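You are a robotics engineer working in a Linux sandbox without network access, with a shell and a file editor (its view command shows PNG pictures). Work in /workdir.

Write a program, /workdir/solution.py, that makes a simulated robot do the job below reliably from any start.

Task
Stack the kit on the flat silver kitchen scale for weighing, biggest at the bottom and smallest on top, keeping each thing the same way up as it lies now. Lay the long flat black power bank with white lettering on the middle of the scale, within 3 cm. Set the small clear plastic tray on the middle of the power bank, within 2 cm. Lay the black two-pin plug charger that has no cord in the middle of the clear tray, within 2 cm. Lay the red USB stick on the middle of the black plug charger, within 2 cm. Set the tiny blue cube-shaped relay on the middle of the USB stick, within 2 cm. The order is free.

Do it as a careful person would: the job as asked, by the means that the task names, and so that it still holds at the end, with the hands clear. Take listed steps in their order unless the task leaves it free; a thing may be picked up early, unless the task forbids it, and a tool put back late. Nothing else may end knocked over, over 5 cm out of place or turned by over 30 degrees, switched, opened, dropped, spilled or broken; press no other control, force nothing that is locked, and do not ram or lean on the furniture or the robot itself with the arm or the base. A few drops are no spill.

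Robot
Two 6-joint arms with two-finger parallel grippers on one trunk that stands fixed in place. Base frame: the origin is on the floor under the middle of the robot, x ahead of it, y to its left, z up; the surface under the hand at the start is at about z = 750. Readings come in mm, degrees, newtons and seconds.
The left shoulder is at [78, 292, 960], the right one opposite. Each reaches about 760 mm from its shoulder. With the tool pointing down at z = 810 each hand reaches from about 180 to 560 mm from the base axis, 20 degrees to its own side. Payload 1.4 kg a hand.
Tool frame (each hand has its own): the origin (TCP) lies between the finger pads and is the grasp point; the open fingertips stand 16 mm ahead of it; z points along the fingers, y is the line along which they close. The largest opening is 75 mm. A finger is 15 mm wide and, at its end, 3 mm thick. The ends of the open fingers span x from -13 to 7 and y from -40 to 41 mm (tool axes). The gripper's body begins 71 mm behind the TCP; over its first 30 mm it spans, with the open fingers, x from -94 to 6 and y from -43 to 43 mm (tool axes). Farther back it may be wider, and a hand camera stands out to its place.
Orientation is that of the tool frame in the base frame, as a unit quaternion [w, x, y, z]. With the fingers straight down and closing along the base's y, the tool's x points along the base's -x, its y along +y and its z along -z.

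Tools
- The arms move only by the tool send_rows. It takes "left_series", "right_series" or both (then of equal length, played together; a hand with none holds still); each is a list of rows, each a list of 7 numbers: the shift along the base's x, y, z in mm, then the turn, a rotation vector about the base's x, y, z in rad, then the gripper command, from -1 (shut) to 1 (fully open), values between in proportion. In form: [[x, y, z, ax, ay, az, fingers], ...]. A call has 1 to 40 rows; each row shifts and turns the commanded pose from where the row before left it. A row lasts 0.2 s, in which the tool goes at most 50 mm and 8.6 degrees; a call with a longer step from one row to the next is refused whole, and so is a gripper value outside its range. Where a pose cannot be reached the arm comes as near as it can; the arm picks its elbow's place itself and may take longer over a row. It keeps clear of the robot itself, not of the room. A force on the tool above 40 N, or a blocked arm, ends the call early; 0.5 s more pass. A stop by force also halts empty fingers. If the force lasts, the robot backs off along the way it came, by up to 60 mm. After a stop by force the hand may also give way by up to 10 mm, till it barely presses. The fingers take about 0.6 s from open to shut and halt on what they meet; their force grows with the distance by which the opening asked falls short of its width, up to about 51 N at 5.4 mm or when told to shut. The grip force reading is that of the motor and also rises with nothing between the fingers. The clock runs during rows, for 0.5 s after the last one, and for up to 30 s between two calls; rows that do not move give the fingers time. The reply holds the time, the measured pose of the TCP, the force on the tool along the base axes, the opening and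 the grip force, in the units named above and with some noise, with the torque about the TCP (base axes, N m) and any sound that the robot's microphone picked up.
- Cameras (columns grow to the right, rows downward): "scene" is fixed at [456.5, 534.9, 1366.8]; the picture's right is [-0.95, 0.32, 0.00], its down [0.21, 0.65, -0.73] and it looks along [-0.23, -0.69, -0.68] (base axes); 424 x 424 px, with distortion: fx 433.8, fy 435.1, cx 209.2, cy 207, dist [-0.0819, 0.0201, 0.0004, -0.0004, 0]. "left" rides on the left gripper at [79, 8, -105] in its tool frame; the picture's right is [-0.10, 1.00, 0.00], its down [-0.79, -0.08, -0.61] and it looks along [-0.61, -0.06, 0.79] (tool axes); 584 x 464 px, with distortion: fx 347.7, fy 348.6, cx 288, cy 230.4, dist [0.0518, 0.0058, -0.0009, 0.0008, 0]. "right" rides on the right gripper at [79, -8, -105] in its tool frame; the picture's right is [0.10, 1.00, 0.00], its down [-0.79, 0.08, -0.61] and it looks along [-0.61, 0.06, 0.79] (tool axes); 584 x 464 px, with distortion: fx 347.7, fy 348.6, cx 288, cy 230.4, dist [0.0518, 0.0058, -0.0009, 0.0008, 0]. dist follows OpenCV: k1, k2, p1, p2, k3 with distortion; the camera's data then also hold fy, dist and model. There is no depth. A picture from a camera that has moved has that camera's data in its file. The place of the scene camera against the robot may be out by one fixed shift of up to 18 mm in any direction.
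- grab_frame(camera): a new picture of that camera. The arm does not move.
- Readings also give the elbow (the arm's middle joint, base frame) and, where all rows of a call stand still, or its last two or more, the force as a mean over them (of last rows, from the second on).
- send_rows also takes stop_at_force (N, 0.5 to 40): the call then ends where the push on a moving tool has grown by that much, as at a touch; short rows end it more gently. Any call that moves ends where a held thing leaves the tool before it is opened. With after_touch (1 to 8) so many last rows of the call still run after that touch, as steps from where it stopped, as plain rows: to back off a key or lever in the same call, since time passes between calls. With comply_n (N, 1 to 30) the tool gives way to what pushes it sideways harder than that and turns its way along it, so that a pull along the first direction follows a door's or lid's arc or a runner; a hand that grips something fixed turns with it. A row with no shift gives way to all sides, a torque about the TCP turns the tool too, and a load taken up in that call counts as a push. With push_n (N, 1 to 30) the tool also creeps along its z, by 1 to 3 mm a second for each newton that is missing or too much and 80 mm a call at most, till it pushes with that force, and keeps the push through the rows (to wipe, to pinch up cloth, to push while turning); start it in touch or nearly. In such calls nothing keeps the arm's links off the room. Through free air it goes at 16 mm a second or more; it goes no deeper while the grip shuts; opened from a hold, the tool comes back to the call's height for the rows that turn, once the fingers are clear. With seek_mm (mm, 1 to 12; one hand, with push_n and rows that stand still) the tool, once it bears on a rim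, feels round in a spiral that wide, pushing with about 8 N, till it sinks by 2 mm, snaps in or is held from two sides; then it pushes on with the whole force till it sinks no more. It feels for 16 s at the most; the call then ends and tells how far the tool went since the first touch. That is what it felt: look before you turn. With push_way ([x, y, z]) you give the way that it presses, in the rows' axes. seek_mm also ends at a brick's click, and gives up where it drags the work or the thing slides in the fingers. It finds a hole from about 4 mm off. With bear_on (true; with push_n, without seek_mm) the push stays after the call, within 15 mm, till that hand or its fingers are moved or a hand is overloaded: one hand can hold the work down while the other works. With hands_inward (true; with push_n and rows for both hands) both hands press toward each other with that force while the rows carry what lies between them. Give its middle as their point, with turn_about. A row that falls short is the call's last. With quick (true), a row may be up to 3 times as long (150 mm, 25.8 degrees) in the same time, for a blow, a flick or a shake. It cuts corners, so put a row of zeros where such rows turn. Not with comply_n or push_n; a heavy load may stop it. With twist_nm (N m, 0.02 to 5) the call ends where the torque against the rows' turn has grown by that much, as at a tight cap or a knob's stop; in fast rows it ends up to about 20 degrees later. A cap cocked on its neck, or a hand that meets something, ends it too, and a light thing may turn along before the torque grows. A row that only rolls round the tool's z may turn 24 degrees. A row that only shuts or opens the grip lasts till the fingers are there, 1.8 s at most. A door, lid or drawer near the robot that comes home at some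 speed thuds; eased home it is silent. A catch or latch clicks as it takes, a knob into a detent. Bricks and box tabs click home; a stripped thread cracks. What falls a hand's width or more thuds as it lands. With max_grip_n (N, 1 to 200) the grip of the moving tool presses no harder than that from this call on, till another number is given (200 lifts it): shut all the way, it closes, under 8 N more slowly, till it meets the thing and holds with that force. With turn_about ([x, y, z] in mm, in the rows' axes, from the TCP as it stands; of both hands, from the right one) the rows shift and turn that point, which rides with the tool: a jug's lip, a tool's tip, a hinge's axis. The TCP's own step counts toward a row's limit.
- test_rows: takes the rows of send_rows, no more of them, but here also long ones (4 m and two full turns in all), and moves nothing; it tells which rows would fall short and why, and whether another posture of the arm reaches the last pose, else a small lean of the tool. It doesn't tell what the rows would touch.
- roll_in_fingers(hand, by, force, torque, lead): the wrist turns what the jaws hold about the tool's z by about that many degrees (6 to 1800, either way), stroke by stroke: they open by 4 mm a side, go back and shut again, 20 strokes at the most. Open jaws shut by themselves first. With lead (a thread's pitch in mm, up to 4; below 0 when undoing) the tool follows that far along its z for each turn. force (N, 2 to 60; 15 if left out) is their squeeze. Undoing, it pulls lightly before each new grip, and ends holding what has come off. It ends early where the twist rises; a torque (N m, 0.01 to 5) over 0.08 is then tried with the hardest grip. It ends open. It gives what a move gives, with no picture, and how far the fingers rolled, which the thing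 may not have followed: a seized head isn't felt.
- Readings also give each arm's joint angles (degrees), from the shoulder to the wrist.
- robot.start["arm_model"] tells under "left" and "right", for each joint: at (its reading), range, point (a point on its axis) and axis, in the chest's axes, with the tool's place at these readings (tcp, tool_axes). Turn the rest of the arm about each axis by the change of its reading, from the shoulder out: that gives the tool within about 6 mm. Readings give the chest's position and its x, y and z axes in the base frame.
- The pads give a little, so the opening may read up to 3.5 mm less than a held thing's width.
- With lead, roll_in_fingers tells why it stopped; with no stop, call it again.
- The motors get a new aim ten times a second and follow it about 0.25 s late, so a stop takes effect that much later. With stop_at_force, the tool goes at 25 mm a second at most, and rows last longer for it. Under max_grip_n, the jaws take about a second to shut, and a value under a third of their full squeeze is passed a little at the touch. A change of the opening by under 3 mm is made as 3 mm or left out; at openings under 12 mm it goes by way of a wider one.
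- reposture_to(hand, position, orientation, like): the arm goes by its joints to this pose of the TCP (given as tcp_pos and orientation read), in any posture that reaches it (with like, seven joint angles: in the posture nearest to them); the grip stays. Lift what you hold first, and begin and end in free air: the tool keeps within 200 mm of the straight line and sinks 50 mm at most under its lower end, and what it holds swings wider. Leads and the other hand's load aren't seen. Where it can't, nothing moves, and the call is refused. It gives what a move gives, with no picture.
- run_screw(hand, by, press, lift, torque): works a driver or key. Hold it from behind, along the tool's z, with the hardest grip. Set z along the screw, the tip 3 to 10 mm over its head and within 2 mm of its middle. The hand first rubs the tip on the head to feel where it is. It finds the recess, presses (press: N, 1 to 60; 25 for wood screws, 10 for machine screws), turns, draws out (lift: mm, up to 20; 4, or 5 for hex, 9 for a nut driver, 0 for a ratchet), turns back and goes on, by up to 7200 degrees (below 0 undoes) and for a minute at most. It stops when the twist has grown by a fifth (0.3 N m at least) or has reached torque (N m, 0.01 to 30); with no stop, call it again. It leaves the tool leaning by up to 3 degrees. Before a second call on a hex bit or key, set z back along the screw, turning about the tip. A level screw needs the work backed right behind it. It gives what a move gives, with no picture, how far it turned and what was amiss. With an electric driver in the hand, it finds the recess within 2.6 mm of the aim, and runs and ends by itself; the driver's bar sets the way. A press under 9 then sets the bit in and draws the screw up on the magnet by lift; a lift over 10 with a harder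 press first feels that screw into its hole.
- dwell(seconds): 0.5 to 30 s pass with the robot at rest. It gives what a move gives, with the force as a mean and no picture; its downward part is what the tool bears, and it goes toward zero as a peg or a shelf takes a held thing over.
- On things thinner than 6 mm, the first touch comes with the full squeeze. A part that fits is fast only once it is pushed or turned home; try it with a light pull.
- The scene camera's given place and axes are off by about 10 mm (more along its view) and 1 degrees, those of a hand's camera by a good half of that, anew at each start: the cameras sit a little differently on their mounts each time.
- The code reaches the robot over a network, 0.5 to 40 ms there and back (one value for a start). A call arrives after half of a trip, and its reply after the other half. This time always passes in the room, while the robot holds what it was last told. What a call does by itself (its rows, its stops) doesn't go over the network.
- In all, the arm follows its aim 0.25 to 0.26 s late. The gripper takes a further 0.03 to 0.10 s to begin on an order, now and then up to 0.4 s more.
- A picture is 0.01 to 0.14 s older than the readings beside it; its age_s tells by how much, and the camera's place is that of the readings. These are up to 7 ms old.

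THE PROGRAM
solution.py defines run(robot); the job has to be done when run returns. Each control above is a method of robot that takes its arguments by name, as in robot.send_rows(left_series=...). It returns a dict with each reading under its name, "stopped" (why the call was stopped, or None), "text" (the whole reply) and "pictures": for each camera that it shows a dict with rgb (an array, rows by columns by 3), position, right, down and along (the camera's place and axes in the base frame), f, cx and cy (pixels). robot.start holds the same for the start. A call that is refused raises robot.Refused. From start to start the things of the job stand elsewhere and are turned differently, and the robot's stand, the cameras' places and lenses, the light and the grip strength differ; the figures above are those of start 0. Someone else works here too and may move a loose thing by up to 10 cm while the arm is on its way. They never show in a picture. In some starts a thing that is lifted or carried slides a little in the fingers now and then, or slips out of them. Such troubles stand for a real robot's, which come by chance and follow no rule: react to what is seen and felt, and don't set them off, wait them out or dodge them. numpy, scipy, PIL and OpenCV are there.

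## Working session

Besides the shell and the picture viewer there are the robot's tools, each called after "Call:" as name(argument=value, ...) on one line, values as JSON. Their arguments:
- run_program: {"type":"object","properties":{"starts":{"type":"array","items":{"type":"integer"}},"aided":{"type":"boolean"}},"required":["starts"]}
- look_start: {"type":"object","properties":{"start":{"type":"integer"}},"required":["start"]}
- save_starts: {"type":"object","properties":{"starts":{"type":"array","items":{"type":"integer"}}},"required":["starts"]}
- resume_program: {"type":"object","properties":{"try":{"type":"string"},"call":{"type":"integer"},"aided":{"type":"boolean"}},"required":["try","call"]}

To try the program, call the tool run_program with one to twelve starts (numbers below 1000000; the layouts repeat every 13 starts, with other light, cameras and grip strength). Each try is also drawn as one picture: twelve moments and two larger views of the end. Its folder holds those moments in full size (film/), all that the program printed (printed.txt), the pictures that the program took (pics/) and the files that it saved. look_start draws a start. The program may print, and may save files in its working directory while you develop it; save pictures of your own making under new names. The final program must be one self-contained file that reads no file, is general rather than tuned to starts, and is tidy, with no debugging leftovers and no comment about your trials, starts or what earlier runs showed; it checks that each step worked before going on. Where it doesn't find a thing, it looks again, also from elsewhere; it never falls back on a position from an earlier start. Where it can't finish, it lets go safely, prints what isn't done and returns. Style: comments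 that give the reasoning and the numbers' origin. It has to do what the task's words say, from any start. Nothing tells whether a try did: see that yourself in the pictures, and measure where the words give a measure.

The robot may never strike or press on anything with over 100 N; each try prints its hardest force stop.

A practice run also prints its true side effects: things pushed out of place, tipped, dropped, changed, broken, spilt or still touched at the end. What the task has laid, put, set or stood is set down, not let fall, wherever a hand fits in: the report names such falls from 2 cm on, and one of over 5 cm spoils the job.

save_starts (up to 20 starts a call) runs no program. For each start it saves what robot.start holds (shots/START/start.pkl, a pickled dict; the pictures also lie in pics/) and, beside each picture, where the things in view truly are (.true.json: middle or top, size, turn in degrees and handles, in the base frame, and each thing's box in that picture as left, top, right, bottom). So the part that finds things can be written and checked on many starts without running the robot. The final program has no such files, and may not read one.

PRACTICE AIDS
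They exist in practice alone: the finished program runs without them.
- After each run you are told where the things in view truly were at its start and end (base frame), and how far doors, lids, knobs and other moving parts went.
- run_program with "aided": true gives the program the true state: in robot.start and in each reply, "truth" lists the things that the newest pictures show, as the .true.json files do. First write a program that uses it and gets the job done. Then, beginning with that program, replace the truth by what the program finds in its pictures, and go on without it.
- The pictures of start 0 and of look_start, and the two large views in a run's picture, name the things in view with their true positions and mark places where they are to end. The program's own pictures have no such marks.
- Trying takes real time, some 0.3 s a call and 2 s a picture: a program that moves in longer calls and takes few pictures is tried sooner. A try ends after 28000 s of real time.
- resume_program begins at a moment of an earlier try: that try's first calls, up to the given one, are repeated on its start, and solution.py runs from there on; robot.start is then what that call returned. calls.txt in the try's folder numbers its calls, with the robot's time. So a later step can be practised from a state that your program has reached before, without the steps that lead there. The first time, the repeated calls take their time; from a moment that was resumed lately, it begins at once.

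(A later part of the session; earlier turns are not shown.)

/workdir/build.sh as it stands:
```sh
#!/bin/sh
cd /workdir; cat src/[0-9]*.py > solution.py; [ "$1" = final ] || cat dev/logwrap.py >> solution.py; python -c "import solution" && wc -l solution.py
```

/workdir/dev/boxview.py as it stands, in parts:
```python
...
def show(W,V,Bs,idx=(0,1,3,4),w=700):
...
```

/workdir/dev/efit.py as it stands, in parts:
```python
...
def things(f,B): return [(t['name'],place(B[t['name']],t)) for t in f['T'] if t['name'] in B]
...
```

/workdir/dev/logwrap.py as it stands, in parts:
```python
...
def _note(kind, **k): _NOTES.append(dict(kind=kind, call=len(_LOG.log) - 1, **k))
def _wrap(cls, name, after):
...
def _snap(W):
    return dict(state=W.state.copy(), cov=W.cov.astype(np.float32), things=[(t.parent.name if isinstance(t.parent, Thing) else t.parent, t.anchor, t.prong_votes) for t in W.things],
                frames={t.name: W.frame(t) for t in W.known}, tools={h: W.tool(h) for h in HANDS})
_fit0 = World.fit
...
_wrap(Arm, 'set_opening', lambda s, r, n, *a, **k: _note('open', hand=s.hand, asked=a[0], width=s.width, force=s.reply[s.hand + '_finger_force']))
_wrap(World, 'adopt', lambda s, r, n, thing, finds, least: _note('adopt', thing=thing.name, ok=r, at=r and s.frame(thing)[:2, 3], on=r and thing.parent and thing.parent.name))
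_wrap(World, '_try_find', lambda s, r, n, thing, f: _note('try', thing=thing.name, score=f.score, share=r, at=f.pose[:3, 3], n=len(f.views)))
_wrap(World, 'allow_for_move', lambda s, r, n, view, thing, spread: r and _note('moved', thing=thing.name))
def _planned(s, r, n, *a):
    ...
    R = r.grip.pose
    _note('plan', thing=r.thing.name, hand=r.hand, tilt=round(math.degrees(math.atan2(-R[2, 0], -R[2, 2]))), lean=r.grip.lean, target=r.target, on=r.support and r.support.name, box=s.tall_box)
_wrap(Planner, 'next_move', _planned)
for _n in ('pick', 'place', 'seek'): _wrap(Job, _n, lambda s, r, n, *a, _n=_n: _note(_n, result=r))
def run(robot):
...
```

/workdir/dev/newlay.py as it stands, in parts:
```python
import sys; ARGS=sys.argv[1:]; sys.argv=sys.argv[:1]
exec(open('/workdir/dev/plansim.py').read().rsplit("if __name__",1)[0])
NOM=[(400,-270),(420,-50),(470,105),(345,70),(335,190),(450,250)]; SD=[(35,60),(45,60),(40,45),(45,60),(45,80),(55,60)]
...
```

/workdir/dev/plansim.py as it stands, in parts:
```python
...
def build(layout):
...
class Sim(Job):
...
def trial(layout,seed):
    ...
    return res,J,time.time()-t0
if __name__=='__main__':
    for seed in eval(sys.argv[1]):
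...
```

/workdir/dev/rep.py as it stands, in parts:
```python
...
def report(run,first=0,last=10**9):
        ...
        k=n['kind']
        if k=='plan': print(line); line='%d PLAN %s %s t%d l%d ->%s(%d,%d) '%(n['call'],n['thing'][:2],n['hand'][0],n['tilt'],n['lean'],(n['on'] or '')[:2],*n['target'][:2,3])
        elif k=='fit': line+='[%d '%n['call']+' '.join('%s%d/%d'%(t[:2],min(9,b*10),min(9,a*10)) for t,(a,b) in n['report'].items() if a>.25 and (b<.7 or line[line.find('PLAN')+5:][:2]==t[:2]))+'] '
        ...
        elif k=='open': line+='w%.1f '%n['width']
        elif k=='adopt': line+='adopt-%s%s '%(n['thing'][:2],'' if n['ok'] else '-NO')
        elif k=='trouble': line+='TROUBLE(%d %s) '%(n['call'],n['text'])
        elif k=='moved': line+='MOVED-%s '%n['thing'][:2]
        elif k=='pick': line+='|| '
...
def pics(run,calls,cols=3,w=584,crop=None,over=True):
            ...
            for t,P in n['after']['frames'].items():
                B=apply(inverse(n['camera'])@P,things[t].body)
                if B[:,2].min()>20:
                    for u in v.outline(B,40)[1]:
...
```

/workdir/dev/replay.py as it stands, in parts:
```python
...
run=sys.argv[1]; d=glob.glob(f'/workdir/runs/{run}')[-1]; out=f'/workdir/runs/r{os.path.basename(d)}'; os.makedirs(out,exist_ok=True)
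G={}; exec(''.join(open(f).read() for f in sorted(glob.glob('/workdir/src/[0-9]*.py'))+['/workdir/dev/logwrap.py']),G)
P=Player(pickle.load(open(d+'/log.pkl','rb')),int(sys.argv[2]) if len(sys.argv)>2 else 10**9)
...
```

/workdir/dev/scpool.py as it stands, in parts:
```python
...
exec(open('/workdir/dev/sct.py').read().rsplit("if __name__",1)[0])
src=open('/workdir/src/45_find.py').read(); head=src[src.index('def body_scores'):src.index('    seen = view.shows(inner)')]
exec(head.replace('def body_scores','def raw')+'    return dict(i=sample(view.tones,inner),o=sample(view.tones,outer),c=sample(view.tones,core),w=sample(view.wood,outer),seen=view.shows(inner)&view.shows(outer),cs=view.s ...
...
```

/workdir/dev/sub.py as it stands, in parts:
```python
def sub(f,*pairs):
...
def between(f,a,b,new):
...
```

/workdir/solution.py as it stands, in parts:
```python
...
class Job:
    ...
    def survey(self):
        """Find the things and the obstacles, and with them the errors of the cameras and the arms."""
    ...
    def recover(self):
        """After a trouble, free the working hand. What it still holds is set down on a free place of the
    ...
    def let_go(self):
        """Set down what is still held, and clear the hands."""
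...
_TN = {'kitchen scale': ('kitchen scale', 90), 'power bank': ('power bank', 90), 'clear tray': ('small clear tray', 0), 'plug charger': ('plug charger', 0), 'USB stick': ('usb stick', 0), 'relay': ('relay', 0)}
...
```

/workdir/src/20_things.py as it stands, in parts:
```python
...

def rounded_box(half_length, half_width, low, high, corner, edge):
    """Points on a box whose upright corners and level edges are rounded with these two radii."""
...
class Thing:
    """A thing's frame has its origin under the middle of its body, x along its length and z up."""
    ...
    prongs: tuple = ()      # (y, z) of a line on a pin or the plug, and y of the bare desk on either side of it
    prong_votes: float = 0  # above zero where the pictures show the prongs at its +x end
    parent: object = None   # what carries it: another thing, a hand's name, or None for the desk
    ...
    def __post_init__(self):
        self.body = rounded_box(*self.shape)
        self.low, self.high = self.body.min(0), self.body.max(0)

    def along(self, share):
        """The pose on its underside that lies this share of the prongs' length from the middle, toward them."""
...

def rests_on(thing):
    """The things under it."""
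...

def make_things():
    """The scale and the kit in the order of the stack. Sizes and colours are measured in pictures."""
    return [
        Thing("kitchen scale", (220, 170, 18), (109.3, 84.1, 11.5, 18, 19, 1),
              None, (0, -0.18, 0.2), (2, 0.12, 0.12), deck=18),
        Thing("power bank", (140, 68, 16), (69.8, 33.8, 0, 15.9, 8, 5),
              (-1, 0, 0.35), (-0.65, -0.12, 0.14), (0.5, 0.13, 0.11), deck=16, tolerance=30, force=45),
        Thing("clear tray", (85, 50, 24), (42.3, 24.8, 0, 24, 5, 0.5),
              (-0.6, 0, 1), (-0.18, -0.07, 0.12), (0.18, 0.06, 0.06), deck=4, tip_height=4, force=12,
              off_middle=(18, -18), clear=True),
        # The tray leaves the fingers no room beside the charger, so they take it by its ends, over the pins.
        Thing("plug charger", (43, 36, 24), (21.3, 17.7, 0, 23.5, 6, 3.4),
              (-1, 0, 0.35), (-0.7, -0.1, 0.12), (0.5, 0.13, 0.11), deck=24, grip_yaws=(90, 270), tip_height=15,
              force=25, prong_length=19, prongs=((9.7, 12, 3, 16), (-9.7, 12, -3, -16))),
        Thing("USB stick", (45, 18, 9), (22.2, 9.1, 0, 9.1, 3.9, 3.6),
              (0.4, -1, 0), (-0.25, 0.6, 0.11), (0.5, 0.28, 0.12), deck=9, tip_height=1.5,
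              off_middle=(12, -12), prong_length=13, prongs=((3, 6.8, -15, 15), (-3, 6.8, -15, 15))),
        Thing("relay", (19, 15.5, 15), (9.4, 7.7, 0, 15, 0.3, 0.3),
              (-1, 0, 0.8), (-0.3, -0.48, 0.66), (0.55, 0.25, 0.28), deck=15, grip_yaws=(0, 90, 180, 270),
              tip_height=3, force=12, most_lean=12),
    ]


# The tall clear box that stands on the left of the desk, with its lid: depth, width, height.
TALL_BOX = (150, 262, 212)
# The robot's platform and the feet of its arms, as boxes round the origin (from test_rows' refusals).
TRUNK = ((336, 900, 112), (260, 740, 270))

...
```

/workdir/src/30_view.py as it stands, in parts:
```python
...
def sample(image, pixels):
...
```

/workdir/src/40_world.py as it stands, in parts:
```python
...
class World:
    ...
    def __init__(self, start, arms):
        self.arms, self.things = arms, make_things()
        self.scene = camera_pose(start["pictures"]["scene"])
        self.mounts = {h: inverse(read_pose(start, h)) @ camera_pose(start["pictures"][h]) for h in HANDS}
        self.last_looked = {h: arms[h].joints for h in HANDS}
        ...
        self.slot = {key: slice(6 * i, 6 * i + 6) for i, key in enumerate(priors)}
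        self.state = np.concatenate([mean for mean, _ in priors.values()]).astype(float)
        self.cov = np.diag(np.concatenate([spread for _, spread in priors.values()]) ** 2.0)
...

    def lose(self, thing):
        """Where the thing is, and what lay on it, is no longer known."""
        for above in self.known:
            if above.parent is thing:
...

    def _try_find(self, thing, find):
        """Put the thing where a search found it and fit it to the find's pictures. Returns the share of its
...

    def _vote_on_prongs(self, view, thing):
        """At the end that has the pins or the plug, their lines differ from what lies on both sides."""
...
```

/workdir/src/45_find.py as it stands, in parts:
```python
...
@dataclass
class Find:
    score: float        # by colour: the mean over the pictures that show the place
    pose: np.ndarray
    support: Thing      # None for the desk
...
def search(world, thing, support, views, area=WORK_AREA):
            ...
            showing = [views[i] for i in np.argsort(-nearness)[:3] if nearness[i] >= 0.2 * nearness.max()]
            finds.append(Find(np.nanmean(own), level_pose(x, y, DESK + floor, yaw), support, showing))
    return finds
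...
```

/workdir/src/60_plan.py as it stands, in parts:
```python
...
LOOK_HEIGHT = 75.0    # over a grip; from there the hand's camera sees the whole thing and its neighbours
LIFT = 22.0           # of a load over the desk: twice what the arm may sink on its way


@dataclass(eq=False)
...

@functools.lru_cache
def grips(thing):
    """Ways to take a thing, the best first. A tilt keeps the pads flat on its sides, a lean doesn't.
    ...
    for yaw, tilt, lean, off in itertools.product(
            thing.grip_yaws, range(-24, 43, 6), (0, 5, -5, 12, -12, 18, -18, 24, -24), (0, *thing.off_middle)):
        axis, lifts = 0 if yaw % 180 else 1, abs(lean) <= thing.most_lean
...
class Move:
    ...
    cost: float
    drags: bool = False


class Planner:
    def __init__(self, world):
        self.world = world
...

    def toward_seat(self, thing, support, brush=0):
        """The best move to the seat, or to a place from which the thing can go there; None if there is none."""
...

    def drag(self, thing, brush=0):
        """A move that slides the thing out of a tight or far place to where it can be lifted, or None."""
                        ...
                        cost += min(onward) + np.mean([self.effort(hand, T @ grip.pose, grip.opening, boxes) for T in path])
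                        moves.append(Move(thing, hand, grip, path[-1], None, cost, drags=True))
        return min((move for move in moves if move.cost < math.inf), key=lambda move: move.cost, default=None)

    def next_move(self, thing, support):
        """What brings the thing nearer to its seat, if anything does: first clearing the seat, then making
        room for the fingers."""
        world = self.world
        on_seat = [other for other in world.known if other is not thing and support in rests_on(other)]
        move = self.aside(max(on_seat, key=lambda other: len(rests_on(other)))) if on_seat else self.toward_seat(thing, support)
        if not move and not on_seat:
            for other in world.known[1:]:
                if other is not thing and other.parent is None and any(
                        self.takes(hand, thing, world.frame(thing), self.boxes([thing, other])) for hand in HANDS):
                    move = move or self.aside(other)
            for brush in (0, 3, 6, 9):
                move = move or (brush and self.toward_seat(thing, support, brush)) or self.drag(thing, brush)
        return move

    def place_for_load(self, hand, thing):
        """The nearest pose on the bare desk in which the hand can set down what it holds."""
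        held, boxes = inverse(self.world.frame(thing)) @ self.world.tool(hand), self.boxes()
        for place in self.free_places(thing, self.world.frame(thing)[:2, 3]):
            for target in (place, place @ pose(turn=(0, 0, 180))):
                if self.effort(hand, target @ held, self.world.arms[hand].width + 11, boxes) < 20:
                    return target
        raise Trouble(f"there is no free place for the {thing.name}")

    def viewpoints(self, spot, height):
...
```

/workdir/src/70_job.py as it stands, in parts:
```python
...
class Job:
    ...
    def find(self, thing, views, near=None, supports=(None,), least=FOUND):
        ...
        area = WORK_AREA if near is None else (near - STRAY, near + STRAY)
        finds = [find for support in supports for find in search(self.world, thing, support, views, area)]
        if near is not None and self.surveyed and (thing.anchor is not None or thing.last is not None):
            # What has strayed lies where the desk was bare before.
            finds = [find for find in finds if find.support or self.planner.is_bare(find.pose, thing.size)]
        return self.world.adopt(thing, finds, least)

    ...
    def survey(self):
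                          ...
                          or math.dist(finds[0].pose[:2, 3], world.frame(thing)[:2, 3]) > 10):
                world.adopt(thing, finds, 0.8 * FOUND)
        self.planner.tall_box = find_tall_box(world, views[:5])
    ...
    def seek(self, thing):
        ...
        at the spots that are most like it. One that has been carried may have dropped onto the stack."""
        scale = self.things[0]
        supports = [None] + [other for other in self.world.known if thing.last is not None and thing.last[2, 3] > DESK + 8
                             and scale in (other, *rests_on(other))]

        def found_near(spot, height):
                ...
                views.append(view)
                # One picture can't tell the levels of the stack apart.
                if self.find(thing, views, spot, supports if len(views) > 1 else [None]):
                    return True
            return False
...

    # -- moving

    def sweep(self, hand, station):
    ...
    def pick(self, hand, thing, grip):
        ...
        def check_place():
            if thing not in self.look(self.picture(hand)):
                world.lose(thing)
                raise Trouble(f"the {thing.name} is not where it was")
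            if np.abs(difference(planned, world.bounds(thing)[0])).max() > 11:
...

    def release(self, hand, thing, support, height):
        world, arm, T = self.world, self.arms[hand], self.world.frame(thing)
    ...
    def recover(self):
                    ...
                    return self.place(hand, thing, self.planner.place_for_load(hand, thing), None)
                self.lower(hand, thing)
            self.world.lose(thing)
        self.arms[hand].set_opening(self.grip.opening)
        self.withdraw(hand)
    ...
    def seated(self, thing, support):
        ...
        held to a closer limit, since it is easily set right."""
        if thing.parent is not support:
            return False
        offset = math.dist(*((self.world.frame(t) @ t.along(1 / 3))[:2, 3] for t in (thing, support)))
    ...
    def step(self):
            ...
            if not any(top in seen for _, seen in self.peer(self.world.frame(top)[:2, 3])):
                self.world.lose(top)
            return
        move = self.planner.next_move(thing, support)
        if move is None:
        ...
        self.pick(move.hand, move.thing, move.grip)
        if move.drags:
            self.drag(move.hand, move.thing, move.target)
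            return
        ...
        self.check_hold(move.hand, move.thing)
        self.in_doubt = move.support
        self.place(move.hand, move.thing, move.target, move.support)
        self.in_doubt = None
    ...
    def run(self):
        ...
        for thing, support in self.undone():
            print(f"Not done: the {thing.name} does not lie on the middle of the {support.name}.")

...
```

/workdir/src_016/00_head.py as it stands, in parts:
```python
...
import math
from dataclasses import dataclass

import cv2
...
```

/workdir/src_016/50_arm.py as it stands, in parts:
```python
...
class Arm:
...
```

```bash
cd /workdir && cp -r src src_020 && cat dev/sub.py && cat > /tmp/e1.py <<'E'
exec(open('/workdir/dev/sub.py').read())
sub('00_head.py', 'from dataclasses import dataclass\n', 'from dataclasses import dataclass, replace\n')
sub('20_things.py', '''    prong_votes: float = 0 ''', '''    lettered: bool = False  # on top, which tells the way up after a fall
    twin: object = None     # the same thing in its other posture, if that has another outline
    on_side: bool = False
    prong_votes: float = 0 ''',
'''        self.low, self.high = self.body.min(0), self.body.max(0)
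''', '''        self.low, self.high = self.body.min(0), self.body.max(0)
        self.readings = collections.defaultdict(list)     # of lettering, for each face that has been seen
''')
between('20_things.py', 'def make_things():', '# The tall clear box that', '''def make_things():
    """The scale and the kit in the order of the stack. Sizes and colours are measured in pictures."""
    # The tray leaves the fingers no room beside the charger, so they take it by its ends, over the pins.
    charger = Thing("plug charger", (43, 36, 24), (21.3, 17.7, 0, 23.5, 6, 3.4),
                    (-1, 0, 0.35), (-0.7, -0.1, 0.12), (0.5, 0.13, 0.11), deck=24, grip_yaws=(90, 270), tip_height=15,
                    force=25, prong_length=19, prongs=((9.7, 12, 3, 16), (-9.7, 12, -3, -16)), lettered=True)
    charger.twin = replace(charger, size=(43, 24, 36), shape=(21.3, 11.8, 0, 35.4, 4.5, 4), grip_yaws=(0, 180),
                           tip_height=22, prongs=((0, 27.7, -7, 7), (0, 8.3, -7, 7)), twin=charger, on_side=True)
    return [
        Thing("kitchen scale", (220, 170, 18), (109.3, 84.1, 11.5, 18, 19, 1),
              None, (0, -0.18, 0.2), (2, 0.12, 0.12), deck=18),
        Thing("power bank", (140, 68, 16), (69.8, 33.8, 0, 15.9, 8, 5),
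              (-1, 0, 0.35), (-0.65, -0.12, 0.14), (0.5, 0.13, 0.11), deck=16, tolerance=30, force=45),
        Thing("clear tray", (85, 50, 24), (42.3, 24.8, 0, 24, 5, 0.5),
              (-0.6, 0, 1), (-0.18, -0.07, 0.12), (0.18, 0.06, 0.06), deck=4, tip_height=4, force=12,
              off_middle=(18, -18), clear=True),
        charger,
        Thing("USB stick", (45, 18, 9), (22.2, 9.1, 0, 9.1, 3.9, 3.6),
              (0.4, -1, 0), (-0.25, 0.6, 0.11), (0.5, 0.28, 0.12), deck=9, tip_height=1.5, off_middle=(12, -12),
              prong_length=13, prongs=((3, 6.8, -15, 15), (-3, 6.8, -15, 15)), lettered=True),
        Thing("relay", (19, 15.5, 15), (9.4, 7.7, 0, 15, 0.3, 0.3),
              (-1, 0, 0.8), (-0.3, -0.48, 0.66), (0.55, 0.25, 0.28), deck=15, grip_yaws=(0, 90, 180, 270),
              tip_height=3, force=12, most_lean=12, lettered=True),
    ]


''')
E
python /tmp/e1.py; grep -n "# The tall clear box" -B4 -A2 src/20_things.py; wc -l /tmp/nl2.txt; grep -v " ok " /tmp/nl2.txt | cut -c1-260
```

```text
def sub(f,*pairs):
    s=open('/workdir/src/'+f).read()
    for a,b in zip(pairs[::2],pairs[1::2]):
        assert s.count(a)==1,(f,a,s.count(a)); s=s.replace(a,b)
    open('/workdir/src/'+f,'w').write(s)
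def between(f,a,b,new):
    s=open('/workdir/src/'+f).read(); i=s.index(a); j=s.index(b,i) if b else len(s)
    open('/workdir/src/'+f,'w').write(s[:i]+new+s[j:])
80-              tip_height=3, force=12, most_lean=12, lettered=True),
81-    ]
82-
83-
84:# The tall clear box that stands on the left of the desk, with its lid: depth, width, height.
85-TALL_BOX = (150, 262, 212)
86-# The robot's platform and the feet of its arms, as boxes round the origin (from test_rows' refusals).
117 /tmp/nl2.txt
204 no move brings the relay nearer to its place at [587. 374.] y-89 9s ki(455,-135,-99) po(490,54,0) cl(533,163,-90) pl(354,106,-90) US(422,283,-90) re(587,373,-89) sh[50.  0.] US:r t6 l0 o0 y44 e59
```

```bash
cd /workdir && cat > /tmp/e2.py <<'E'
exec(open('/workdir/dev/sub.py').read())
sub('20_things.py', '''def rests_on(thing):''', '''def lettered_faces(thing):
    return [face for face, readings in thing.readings.items() if np.mean(readings) > LETTERED]


def rests_on(thing):''',
'''def rounded_box(''', '''# A face is "top", or a side named by the yaw of a hand that looks at it.
SIDES = (0, 90, 180, 270)
LETTERED = 3.0    # white strokes over the picture's grain: plain faces read 1 to 2.5, lettering 4 to 20


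def rounded_box(''')
sub('40_world.py',
'''        self.arms, self.things = arms, make_things()
''', '''        self.arms, self.things = arms, make_things()
        self.fallen = set()     # names of the things that have fallen and not been seen upright since
''',
'''        self.state = np.concatenate([mean for mean''', '''        self.slot.update({thing.twin: self.slot[thing] for thing in self.things if thing.twin})
        self.state = np.concatenate([mean for mean''',
'''    def lose(self, thing):
        """Where the thing is, and what lay on it, is no longer known."""
''', '''    def lose(self, thing, fallen=False):
        """Where the thing is, and what lay on it, is no longer known."""
        if fallen and thing.lettered:
            self.fallen.add(thing.name)
''')
between('40_world.py', '    def _try_find(', '    def _vote_on_prongs', '''    def _try_find(self, find):
        """Put the thing where a search found it and fit it to the find's pictures. Returns the share of its
        outline that lies on edges. A search can't tell the yaw of a nearly square thing, so several are tried."""
        thing, T, (view, *others) = find.thing, find.pose, find.views
        if thing not in self.things:
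            self.things[self.things.index(thing.twin)] = thing
        elif thing.anchor is not None and self.frame(thing)[:2, 0] @ T[:2, 0] < 0:
            T = T @ pose(turn=(0, 0, 180))      # so that what it carries keeps its side
        before, trials = self._saved(), []
        for yaw in range(0, 180, 30) if thing.size[0] < 1.25 * thing.size[1] else [0]:
            self._restore(before)
            self.spotted(thing, find.support, T @ pose(turn=(0, 0, yaw)), view)
            self.state, self.cov, shares = self._fine_match(view, [thing], self.state)
            trials.append((shares.get(thing, (1e-3, 0)), self._saved()))
        first, best = max(trials, key=lambda trial: trial[0][1])
        self._restore(best)
        later = [self._fine_match(view, [thing], self.state)[2].get(thing, (0, 0)) for view in others]
        seen, matched = zip(first, *later)
        return np.average(matched, weights=seen)

    def adopt(self, finds, least):
        """Take over the find with the highest merit, if that is above the least. The merit joins colour and
        outline, since either alone is as good on the keyboard as on a true thing in bad light."""
        before, best, after = self._saved(), None, None
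        for find in sorted(finds, key=lambda find: -find.score):
            # Clutter has edges everywhere. The outlines of the tray, and of what lies on the stack, are fainter.
            chance = 0.4 if find.thing.clear or find.support else 0.55
            if find.score * (1 - chance) > least:
                merit = find.score * (self._try_find(find) - chance)
                if merit > least:
                    least, best, after = merit, find, self._saved()
                self._restore(before)
        if best:
            self._restore(after)
            best.thing.prong_votes = 0.0
            best.thing.readings.clear()
            self._vote_on_prongs(best.views[0], best.thing)
            for view in best.views[1:]:
                self.fit(view, [best.thing])
        return bool(best)

    def _saved(self):
        return self.state.copy(), self.cov.copy(), [(thing, thing.parent, thing.anchor) for thing in self.things]

    def _restore(self, saved):
        self.state, self.cov = saved[0].copy(), saved[1].copy()
        for i, (thing, parent, anchor) in enumerate(saved[2]):
            self.things[i], thing.parent, thing.anchor = thing, parent, anchor

    def read_lettering(self, view, thing):
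        """Rate the faces that the picture shows well by the white strokes, up to 5 mm wide, in their middles.
        Off the desk only the top counts, since the tray's rim may glint in front of a side."""
        T = inverse(self.camera(view)) @ self.frame(thing)
        scale, white = view.picture["f"] / T[2, 3], view.rgb.min(2)
        strokes = cv2.morphologyEx(white, cv2.MORPH_TOPHAT, np.ones((2 * int(2.5 * scale) + 3,) * 2))
        patch = np.mgrid[-0.55:0.55:25j, -0.55:0.55:25j, 1:2].reshape(3, -1).T
        for face in ("top", *SIDES) if thing.parent is None else ("top",):
            turn = np.eye(4) if face == "top" else pose(turn=(0, 0, face)) @ pose(turn=(0, -90, 0))
            points = apply(T, (thing.high + thing.low + apply(turn, patch) * (thing.high - thing.low)) / 2)
            pixels, ray = view.pixels(points), points.mean(0) / np.linalg.norm(points.mean(0))
            # It takes half a pixel to the millimetre for the strokes to show.
            if -ray @ (T @ turn)[:3, 2] * scale > 0.5 and view.shows(pixels).all():
                grain = np.hypot(view.grain, 0.03 * (np.median(sample(white, pixels)) + 20))
                thing.readings[face].append(np.percentile(sample(strokes, pixels), 95) / grain)

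''')
sub('45_find.py', '''class Find:
''', '''class Find:
    thing: Thing
''', 'Find(np.nanmean(own)', 'Find(thing, np.nanmean(own)')
sub('60_plan.py',
'''@functools.lru_cache
def hand_spheres''', '''def rolling_grip(thing, side):
    """The grip that rolls this side of a thing upward, and the thing's pose after the roll. The hand goes
    from the greatest tilt to the least; that leaves the thing on its front edge, well past its balance."""
    axis, facing = 0 if side % 180 else 1, pose(turn=(0, 0, side))
    # At that tilt the pads lie 6 mm ahead of the TCP and the tips 17 mm under it. A charger on its
    # side has its pins in the middle, so the fingers stay 11.5 mm farther back.
    T = facing @ shifted(hand_turn(0, TILTS[-1]), (-17.5 if thing.on_side else -6, 0, min(thing.tip_height, 15) + 17))
    edge = facing @ pose((thing.size[1 - axis] / 2, 0, 0))
    return Grip(T, axis, thing.size[axis] + 14, 0, True, 0), edge @ pose(turn=(0, TILTS[-1] - TILTS[0], 0)) @ inverse(edge)


@functools.lru_cache
def hand_spheres''',
'''twice what the arm may sink on its way
''', '''twice what the arm may sink on its way
TILTS = range(-24, 43, 6)     # beyond these, the gripper's body or its camera meets the desk
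''', 'thing.grip_yaws, range(-24, 43, 6), ', 'thing.grip_yaws, TILTS, ',
'''    drags: bool = False
''', '''    how: str = "carry"  # or "drag", or "roll"
''', 'cost, drags=True))', 'cost, "drag"))',
'''    def next_move(self''', '''    def roll(self, thing):
        """A move that rolls a tumbled thing toward its right way up, or else one that brings it to a place
        where a hand can do so; None if there is none. The USB stick is too flat to stand on its side."""
        source, boxes = self.world.frame(thing), self.boxes([thing])
        sides = [side for side in SIDES if thing.size[side % 180 // 90] < 1.6 * thing.size[2]
                 and not (thing.prongs and side % 180 == 0)]
        # Lettering that hasn't been seen is on a hidden side or underneath, and then any roll brings it to light.
        sides = ([side for side in sides if side in lettered_faces(thing)]
                 or [side for side in sides if side not in thing.readings] or sides)
        places = [place @ pose(turn=(0, 0, yaw)) for place in itertools.islice(self.free_places(thing), 40) for yaw in (0, 180)]
        rolls, handy = [], []
        for hand, (grip, rolled) in itertools.product(HANDS, [rolling_grip(thing, side) for side in sides]):
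            cost, *costs = (self.effort(hand, T @ grip.pose, grip.opening, boxes) for T in (source, *places))
            handy += [T for T, cost in zip(places, costs) if cost < 10]
            if thing.parent is None:
                rolls.append(self.best_move(hand, thing, [(cost, grip)], [T @ rolled for T in places], None))
        if any(rolls):
            return replace(cheapest(rolls), how="roll")
        start = self.boxes([thing, *rests_on(thing)])
        return cheapest(self.best_move(hand, thing, self.takes(hand, thing, source, start), handy, None) for hand in HANDS)

    def next_move(self''',
'''        return min((move for move in moves if move.cost < math.inf), key=lambda move: move.cost, default=None)
''', '''        return cheapest(moves)
''',
'''class Planner:
''', '''def cheapest(moves):
    return min((move for move in moves if move and move.cost < math.inf), key=lambda move: move.cost, default=None)


class Planner:
''',
'''        world = self.world
        on_seat = [other''', '''        world = self.world

        def taking_cost(*but):
            takes = [take for hand in HANDS for take in self.takes(hand, thing, world.frame(thing), self.boxes(but))]
            return min((cost for cost, _ in takes), default=math.inf)

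        if thing.name in world.fallen:
            return self.roll(thing)
        on_seat = [other''',
'''                if other is not thing and other.parent is None and any(
                        self.takes(hand, thing, world.frame(thing), self.boxes([thing, other])) for hand in HANDS):
''', '''                if other.parent is None and taking_cost(thing, other) < taking_cost(thing):
''')
sub('70_job.py',
'''        finds = [find for support in supports for find in search(self.world, thing, support, views, area)]
''', '''        may_have_tumbled = thing.twin and thing.anchor is None and thing.name in self.world.fallen
        finds = [find for posture in ([thing, thing.twin] if may_have_tumbled else [thing]) for support in supports
                 for find in search(self.world, posture, support, views, area)]
''', 'self.planner.is_bare(find.pose, thing.size)', 'self.planner.is_bare(find.pose, find.thing.size)',
'self.world.adopt(thing, finds, least)', 'self.world.adopt(finds, least)', 'world.adopt(thing, finds, 0.8', 'world.adopt(finds, 0.8',
'''        scale = self.things[0]
        supports = [None] + [other for other in self.world.known if thing.last is not None and thing.last[2, 3] > DESK + 8
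                             and scale in (other, *rests_on(other))]
''', '''        aloft = thing.name in self.world.fallen or (thing.last is not None and thing.last[2, 3] > DESK + 8)
        supports = [None] + [other for other in self.world.known if aloft and self.things[0] in (other, *rests_on(other))]
''', '''                # One picture can't tell the levels of the stack apart.
                if self.find(thing, views, spot, supports if len(views) > 1 else [None]):
''', '''                # One picture can't tell the levels of the stack apart, nor a thing's postures.
                if (len(views) > 1 or not aloft) and self.find(thing, views, spot, supports):
''',
'''    # -- moving
''', '''    def is_upright(self, thing):
        """Look closely at a thing that has fallen, to see which of its faces has the lettering."""
        x, y, z = self.world.frame(thing)[:3, 3]
        for view, seen in self.peer((x, y), z - DESK + 110):
            if thing in seen:
                self.world.read_lettering(view, thing)
        if "top" not in thing.readings:
            self.world.lose(thing)
            raise Trouble(f"the top of the {thing.name} can't be seen")
        return "top" in lettered_faces(thing) and not thing.on_side

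    # -- moving
''',
'''    def release(self''', '''    def roll(self, hand, thing, target):
        """Set the held thing on its edge at the target, from where it settles onto the next face."""
        goal = target @ inverse(self.world.frame(thing)) @ self.world.tool(hand)
        self.travel(hand, raised(goal, LIFT), 22)
        self.glide(hand, goal, 1.2)
        self.arms[hand].set_opening(self.grip.opening)
        self.world.lose(thing, fallen=True)
        self.withdraw(hand)

    def release(self''',
'''            world.lose(thing)
            raise Trouble(f"the {thing.name} is not where it was set down")''', '''            world.lose(thing, fallen=True)
            raise Trouble(f"the {thing.name} is not where it was set down")''',
'''                self.lower(hand, thing)
            self.world.lose(thing)
''', '''                self.lower(hand, thing)
            self.world.lose(thing, fallen=True)
''',
'''        if thing.parent is not support:
''', '''        if thing.parent is not support or thing.name in self.world.fallen:
''',
'''                self.world.lose(top)
            return
''', '''                self.world.lose(top, fallen=True)
            return
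        if thing.name in self.world.fallen and self.is_upright(thing):
            self.world.fallen.remove(thing.name)
            return
''',
'''        if move.drags:
''', '''        if move.how == "drag":
''',
'''        self.in_doubt = move.support
''', '''        if move.how == "roll":
            self.roll(move.hand, move.thing, move.target)
            return
        self.in_doubt = move.support
''', 'does not lie on the middle of the', 'does not lie, right way up, on the middle of the')
s=open('/workdir/dev/logwrap.py').read()
s=s.replace("lambda s, r, n, thing, finds, least: _note('adopt', thing=thing.name, ok=r, at=r and s.frame(thing)[:2, 3], on=r and thing.parent and thing.parent.name))",
 "lambda s, r, n, finds, least: [_note('adopt', thing=thing.name, ok=r, at=r and s.frame(thing)[:2, 3], on=r and thing.parent and thing.parent.name, side=thing.on_side) for thing in s.things if finds and thing.name == finds[0].thing.name])")
s=s.replace("lambda s, r, n, thing, f: _note('try', thing=thing.name,", "lambda s, r, n, f: _note('try', thing=f.thing.name, side=f.thing.on_side,")
s=s.replace("box=s.tall_box)", "box=s.tall_box, how=r.how)")
s=s.replace("for _n in ('pick'", "_wrap(Job, 'is_upright', lambda s, r, n, t: _note('upright', thing=t.name, ok=r, side=t.on_side, readings={k: np.round(v, 1).tolist() for k, v in t.readings.items()}))\nfor _n in ('pick'")
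s=s.replace("frames={t.name", "sides=[t.on_side for t in W.things], fallen=set(W.fallen), frames={t.name")
open('/workdir/dev/logwrap.py','w').write(s)
for f in ('R.py','rep.py'):
    s=open('/workdir/dev/'+f).read()
    s=s.replace("        elif k=='moved'", "        elif k=='upright': line+='UP?%s%s %s '%(n['ok'],'-side'*n['side'],n['readings'])\n        elif k=='moved'")
    s=s.replace("'' if n['ok'] else '-NO')", "('-side' if n.get('side') else '') if n['ok'] else '-NO')").replace("n['hand'][0],n['tilt']","n['hand'][0]+n.get('how','').replace('carry',''),n['tilt']")
    s=s.replace("things[t].body)\n", "(things[t].twin if things[t].twin and any(n['after'].get('sides',[])) else things[t]).body)\n")
    open('/workdir/dev/'+f,'w').write(s)
E
python /tmp/e2.py && ./build.sh && head -30 dev/h.py
```

```text
1853 solution.py
import sys,glob,json,pickle,time,os; sys.path.insert(0,'/workdir/dev')
from sheet import *
exec(''.join(open(f).read() for f in sorted(glob.glob('/workdir/src/[0-9]*.py'))))
np.set_printoptions(precision=2,suppress=True,linewidth=200)
TN={'kitchen scale':('kitchen scale',90),'power bank':('power bank',90),'clear tray':('small clear tray',0),'plug charger':('plug charger',0),'USB stick':('usb stick',0),'relay':('relay',0)}
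def truth_of(s): 
    T={}
    for c in('scene','left','right'):
        for t in json.load(open(f'/workdir/shots/{s}/pics/000_{c}.true.json'))['things']: T[t['name']]=t
    return T
def tpose(T,thing):
    n,a=TN[thing.name]; t=T[n]; return level_pose(t['centre'][0],t['centre'][1],t['foot_top_z'][0],t['yaw']+a)@pose((-thing.prong_length/2,0,0))
class Fake:
    def __init__(s,st): s.start=st
def setup(st):
    arms={h:Arm(Fake(st),h) for h in HANDS}; return arms,World(st,arms)
def draw(W,view,scale=1,gamma=.6):
    im=(255*(view.picture['rgb']/255.)**gamma).astype(np.uint8); im=cv2.resize(im,None,fx=scale,fy=scale,interpolation=cv2.INTER_CUBIC)
    for t,(px,n,m,sh) in W._outlines(view,W.known,W.state).items():
        for u in px: cv2.circle(im,(int((u[0]+.5)*scale),int((u[1]+.5)*scale)),0 if scale<1.5 else 1,(0,255,0),-1)
    cs,_=cv2.findContours(cv2.resize(view.open,None,fx=scale,fy=scale,interpolation=cv2.INTER_NEAREST),cv2.RETR_LIST,cv2.CHAIN_APPROX_SIMPLE); cv2.drawContours(im,cs,-1,(90,90,255),1)
    return im
SURV=(15,17,19,20,21,22,23,24,25,26,29,31)
```

```bash
cd /workdir && export OMP_NUM_THREADS=1 && cat > dev/rollsim.py <<'E'
import sys; ARGS=sys.argv[1:]; sys.argv=sys.argv[:1]
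exec(open('/workdir/dev/plansim.py').read().rsplit("if __name__",1)[0])
for layout in range(13):
  for k in (3,5):
    rng=np.random.default_rng(layout+k*100+int(ARGS[0])); W,P=build(layout); J=Sim(W,P); t=W.things[k]; T=W.frame(t)
    for i in range(1,k): W.put(W.things[i],W.things[i-1],P.seats(W.things[i],W.things[i-1])[0],[.1]*6)
    if k==3: t=W.things[k]=t.twin; t.prong_votes=1.
    onstack=layout%3==0
    if onstack: W.put(t,W.things[2 if k==3 else 0],P.seats(t,W.things[2])[0] if k==3 else W.frame(W.things[0])@pose((60,60,18)),[.1]*6)
    else: W.put(t,None,T@pose(turn=(0,0,rng.uniform(0,360))),[.1]*6)
    W.fallen.add(t.name); t.readings[int(rng.choice([90,270]))].append(9); J.is_upright=lambda t: False; J.undone=lambda: [(t,W.things[k-1])]
    t0=time.time()
    try:
        for _ in range(4):
            J.step()
            if t.anchor is None: break
        res='ok' if t.anchor is None else 'loop'; J.park()
    except Trouble as e: res=str(e)
    print(layout,onstack,res,'%.0fs'%(time.time()-t0),' | '.join(J.log),flush=True)
E
python dev/rollsim.py 0
```

```text
0 True ok 2s pl:r t0 l0 o0 y0 e88 | pl:r t42 l0 o0 y44 e123
0 True ok 3s re:r t0 l0 o0 y90 e70 | re:l t42 l0 o0 y-90 e110
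1 False ok 2s pl:l t0 l0 o0 y54 e126 | pl:l t42 l0 o0 y-44 e133
1 False ok 2s re:l t0 l0 o0 y-91 e112 | re:l t42 l0 o0 y-44 e128
2 False ok 1s pl:r t42 l0 o0 y93 e94
2 False no move brings the relay nearer to its place 1s 
3 True ok 2s pl:r t6 l0 o0 y0 e74 | pl:r t42 l0 o0 y44 e123
3 True ok 2s re:r t6 l-5 o0 y90 e51 | re:r t42 l0 o0 y44 e124
4 False ok 2s pl:l t0 l0 o0 y-67 e115 | pl:l t42 l0 o0 y-44 e127
4 False no move brings the relay nearer to its place 1s 
5 False ok 1s pl:r t42 l0 o0 y77 e53
5 False ok 2s re:l t12 l0 o0 y98 e65 | re:l t42 l0 o0 y-44 e124
6 True ok 2s pl:r t0 l0 o0 y97 e91 | pl:r t42 l0 o0 y44 e117
6 True ok 3s re:r t0 l0 o0 y97 e105 | re:l t42 l0 o0 y-90 e102
7 False ok 2s pl:l t0 l0 o0 y-42 e109 | pl:l t42 l0 o0 y-89 e114
7 False ok 2s re:l t-18 l5 o0 y-57 e56 | re:l t42 l0 o0 y-45 e135
8 False ok 1s pl:r t42 l0 o0 y67 e120
8 False ok 2s re:l t0 l0 o0 y34 e100 | re:l t42 l0 o0 y-89 e110
9 True ok 2s pl:r t0 l0 o0 y0 e88 | pl:l t42 l0 o0 y-90 e109
9 True ok 3s re:r t0 l0 o0 y90 e70 | re:l t42 l0 o0 y-90 e110
10 False ok 2s pl:l t0 l0 o0 y96 e137 | pl:l t42 l0 o0 y-44 e127
10 False ok 2s re:l t0 l0 o0 y-7 e92 | re:l t42 l0 o0 y-89 e110
11 False ok 1s pl:r t42 l0 o0 y54 e101
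11 False ok 2s re:l t0 l0 o0 y5 e110 | re:r t42 l0 o0 y45 e124
12 True ok 4s pl:r t0 l0 o0 y-82 e89 | pl:r t42 l0 o0 y44 e123
12 True ok 4s re:r t6 l0 o0 y-82 e122 | re:l t42 l0 o0 y-45 e124
```

```bash
cd /workdir && export OMP_NUM_THREADS=1 && cat > /tmp/e3.py <<'E'
exec(open('/workdir/dev/sub.py').read())
between('60_plan.py', '    def next_move(self', '    def place_for_load', '''    def next_move(self, thing, support):
        """What brings the thing nearer to its seat, if anything does: first clearing the seat, then making
        room for the fingers."""
        world = self.world

        def onward(brush):
            return self.roll(thing, brush) if thing.name in world.fallen else self.toward_seat(thing, support, brush)

        def taking_cost(*but):
            takes = [take for hand in HANDS for take in self.takes(hand, thing, world.frame(thing), self.boxes(but))]
            return min((cost for cost, _ in takes), default=math.inf)

        on_seat = [other for other in world.known if other is not thing and support in rests_on(other)]
        if on_seat:
            return self.aside(max(on_seat, key=lambda other: len(rests_on(other))))
        move = onward(0)
        for other in world.known[1:]:
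            if not move and other.parent is None and taking_cost(thing, other) < taking_cost(thing):
                move = self.aside(other)
        for brush in (0, 3, 6, 9):
            move = move or (brush and onward(brush)) or self.drag(thing, brush)
        return move

''')
sub('60_plan.py', 'def roll(self, thing):', 'def roll(self, thing, brush):', '''        start = self.boxes([thing, *rests_on(thing)])
        return cheapest''', '''        start = self.boxes([thing, *rests_on(thing)], brush)
        return cheapest''', 'def toward_seat(self, thing, support, brush=0)', 'def toward_seat(self, thing, support, brush)', 'def drag(self, thing, brush=0)', 'def drag(self, thing, brush)')
E
python /tmp/e3.py && python dev/rollsim.py 0 | grep -v " ok " ; cat > dev/tumblehook.py <<'E'

# ---- development only: roll the charger and the relay over on purpose, then let the program set them right
def _tumble_run(self):
    W = self.world; rng = np.random.default_rng(int(abs(self.robot.start['left_tcp_pos'][0]) * 10))
    self.survey()
    for k in (3, 5):
        name = W.things[k].name; self.undone = lambda: [(W.things[k], W.things[0])]
        todo = int(rng.choice([1, 1, 2])); print(name, 'rolls', todo)
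        W.fallen.add(name); real = Job.is_upright; roll = Job.roll; n = [0]
        def rolled(*a): roll(self, *a); n[0] += 1
        def fake(t):
            if n[0] >= todo: return real(self, t)
            if n[0] == 1 and not t.readings:
                real(self, t); faces = [f for f in lettered_faces(t) if f != 'top']
                faces = [(f + 180) % 360 for f in faces] or [f for f in SIDES if f not in t.readings]
                t.readings.clear()
                for f in faces: t.readings[f].append(9)
            return False
        self.roll, self.is_upright = rolled, fake
        for _ in range(16):
            try:
                self.recover()
                if name not in W.fallen: break
                self.step()
            except Trouble as e: print('Trouble:', str(e)[:70])
        print(name, 'upright' if name not in W.fallen else 'NOT', n[0], 'true tilt', _TRUTH[_TN[name][0]].get('tilt'))
    self.let_go()
Job.run = _tumble_run
E
./build.sh && cat dev/tumblehook.py >> solution.py && python -c "import solution"; wc -l /tmp/nl2.txt; grep -v " ok " /tmp/nl2.txt | cut -c1-260
```

```text
1855 solution.py
147 /tmp/nl2.txt
204 no move brings the relay nearer to its place at [587. 374.] y-89 9s ki(455,-135,-99) po(490,54,0) cl(533,163,-90) pl(354,106,-90) US(422,283,-90) re(587,373,-89) sh[50.  0.] US:r t6 l0 o0 y44 e59
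```

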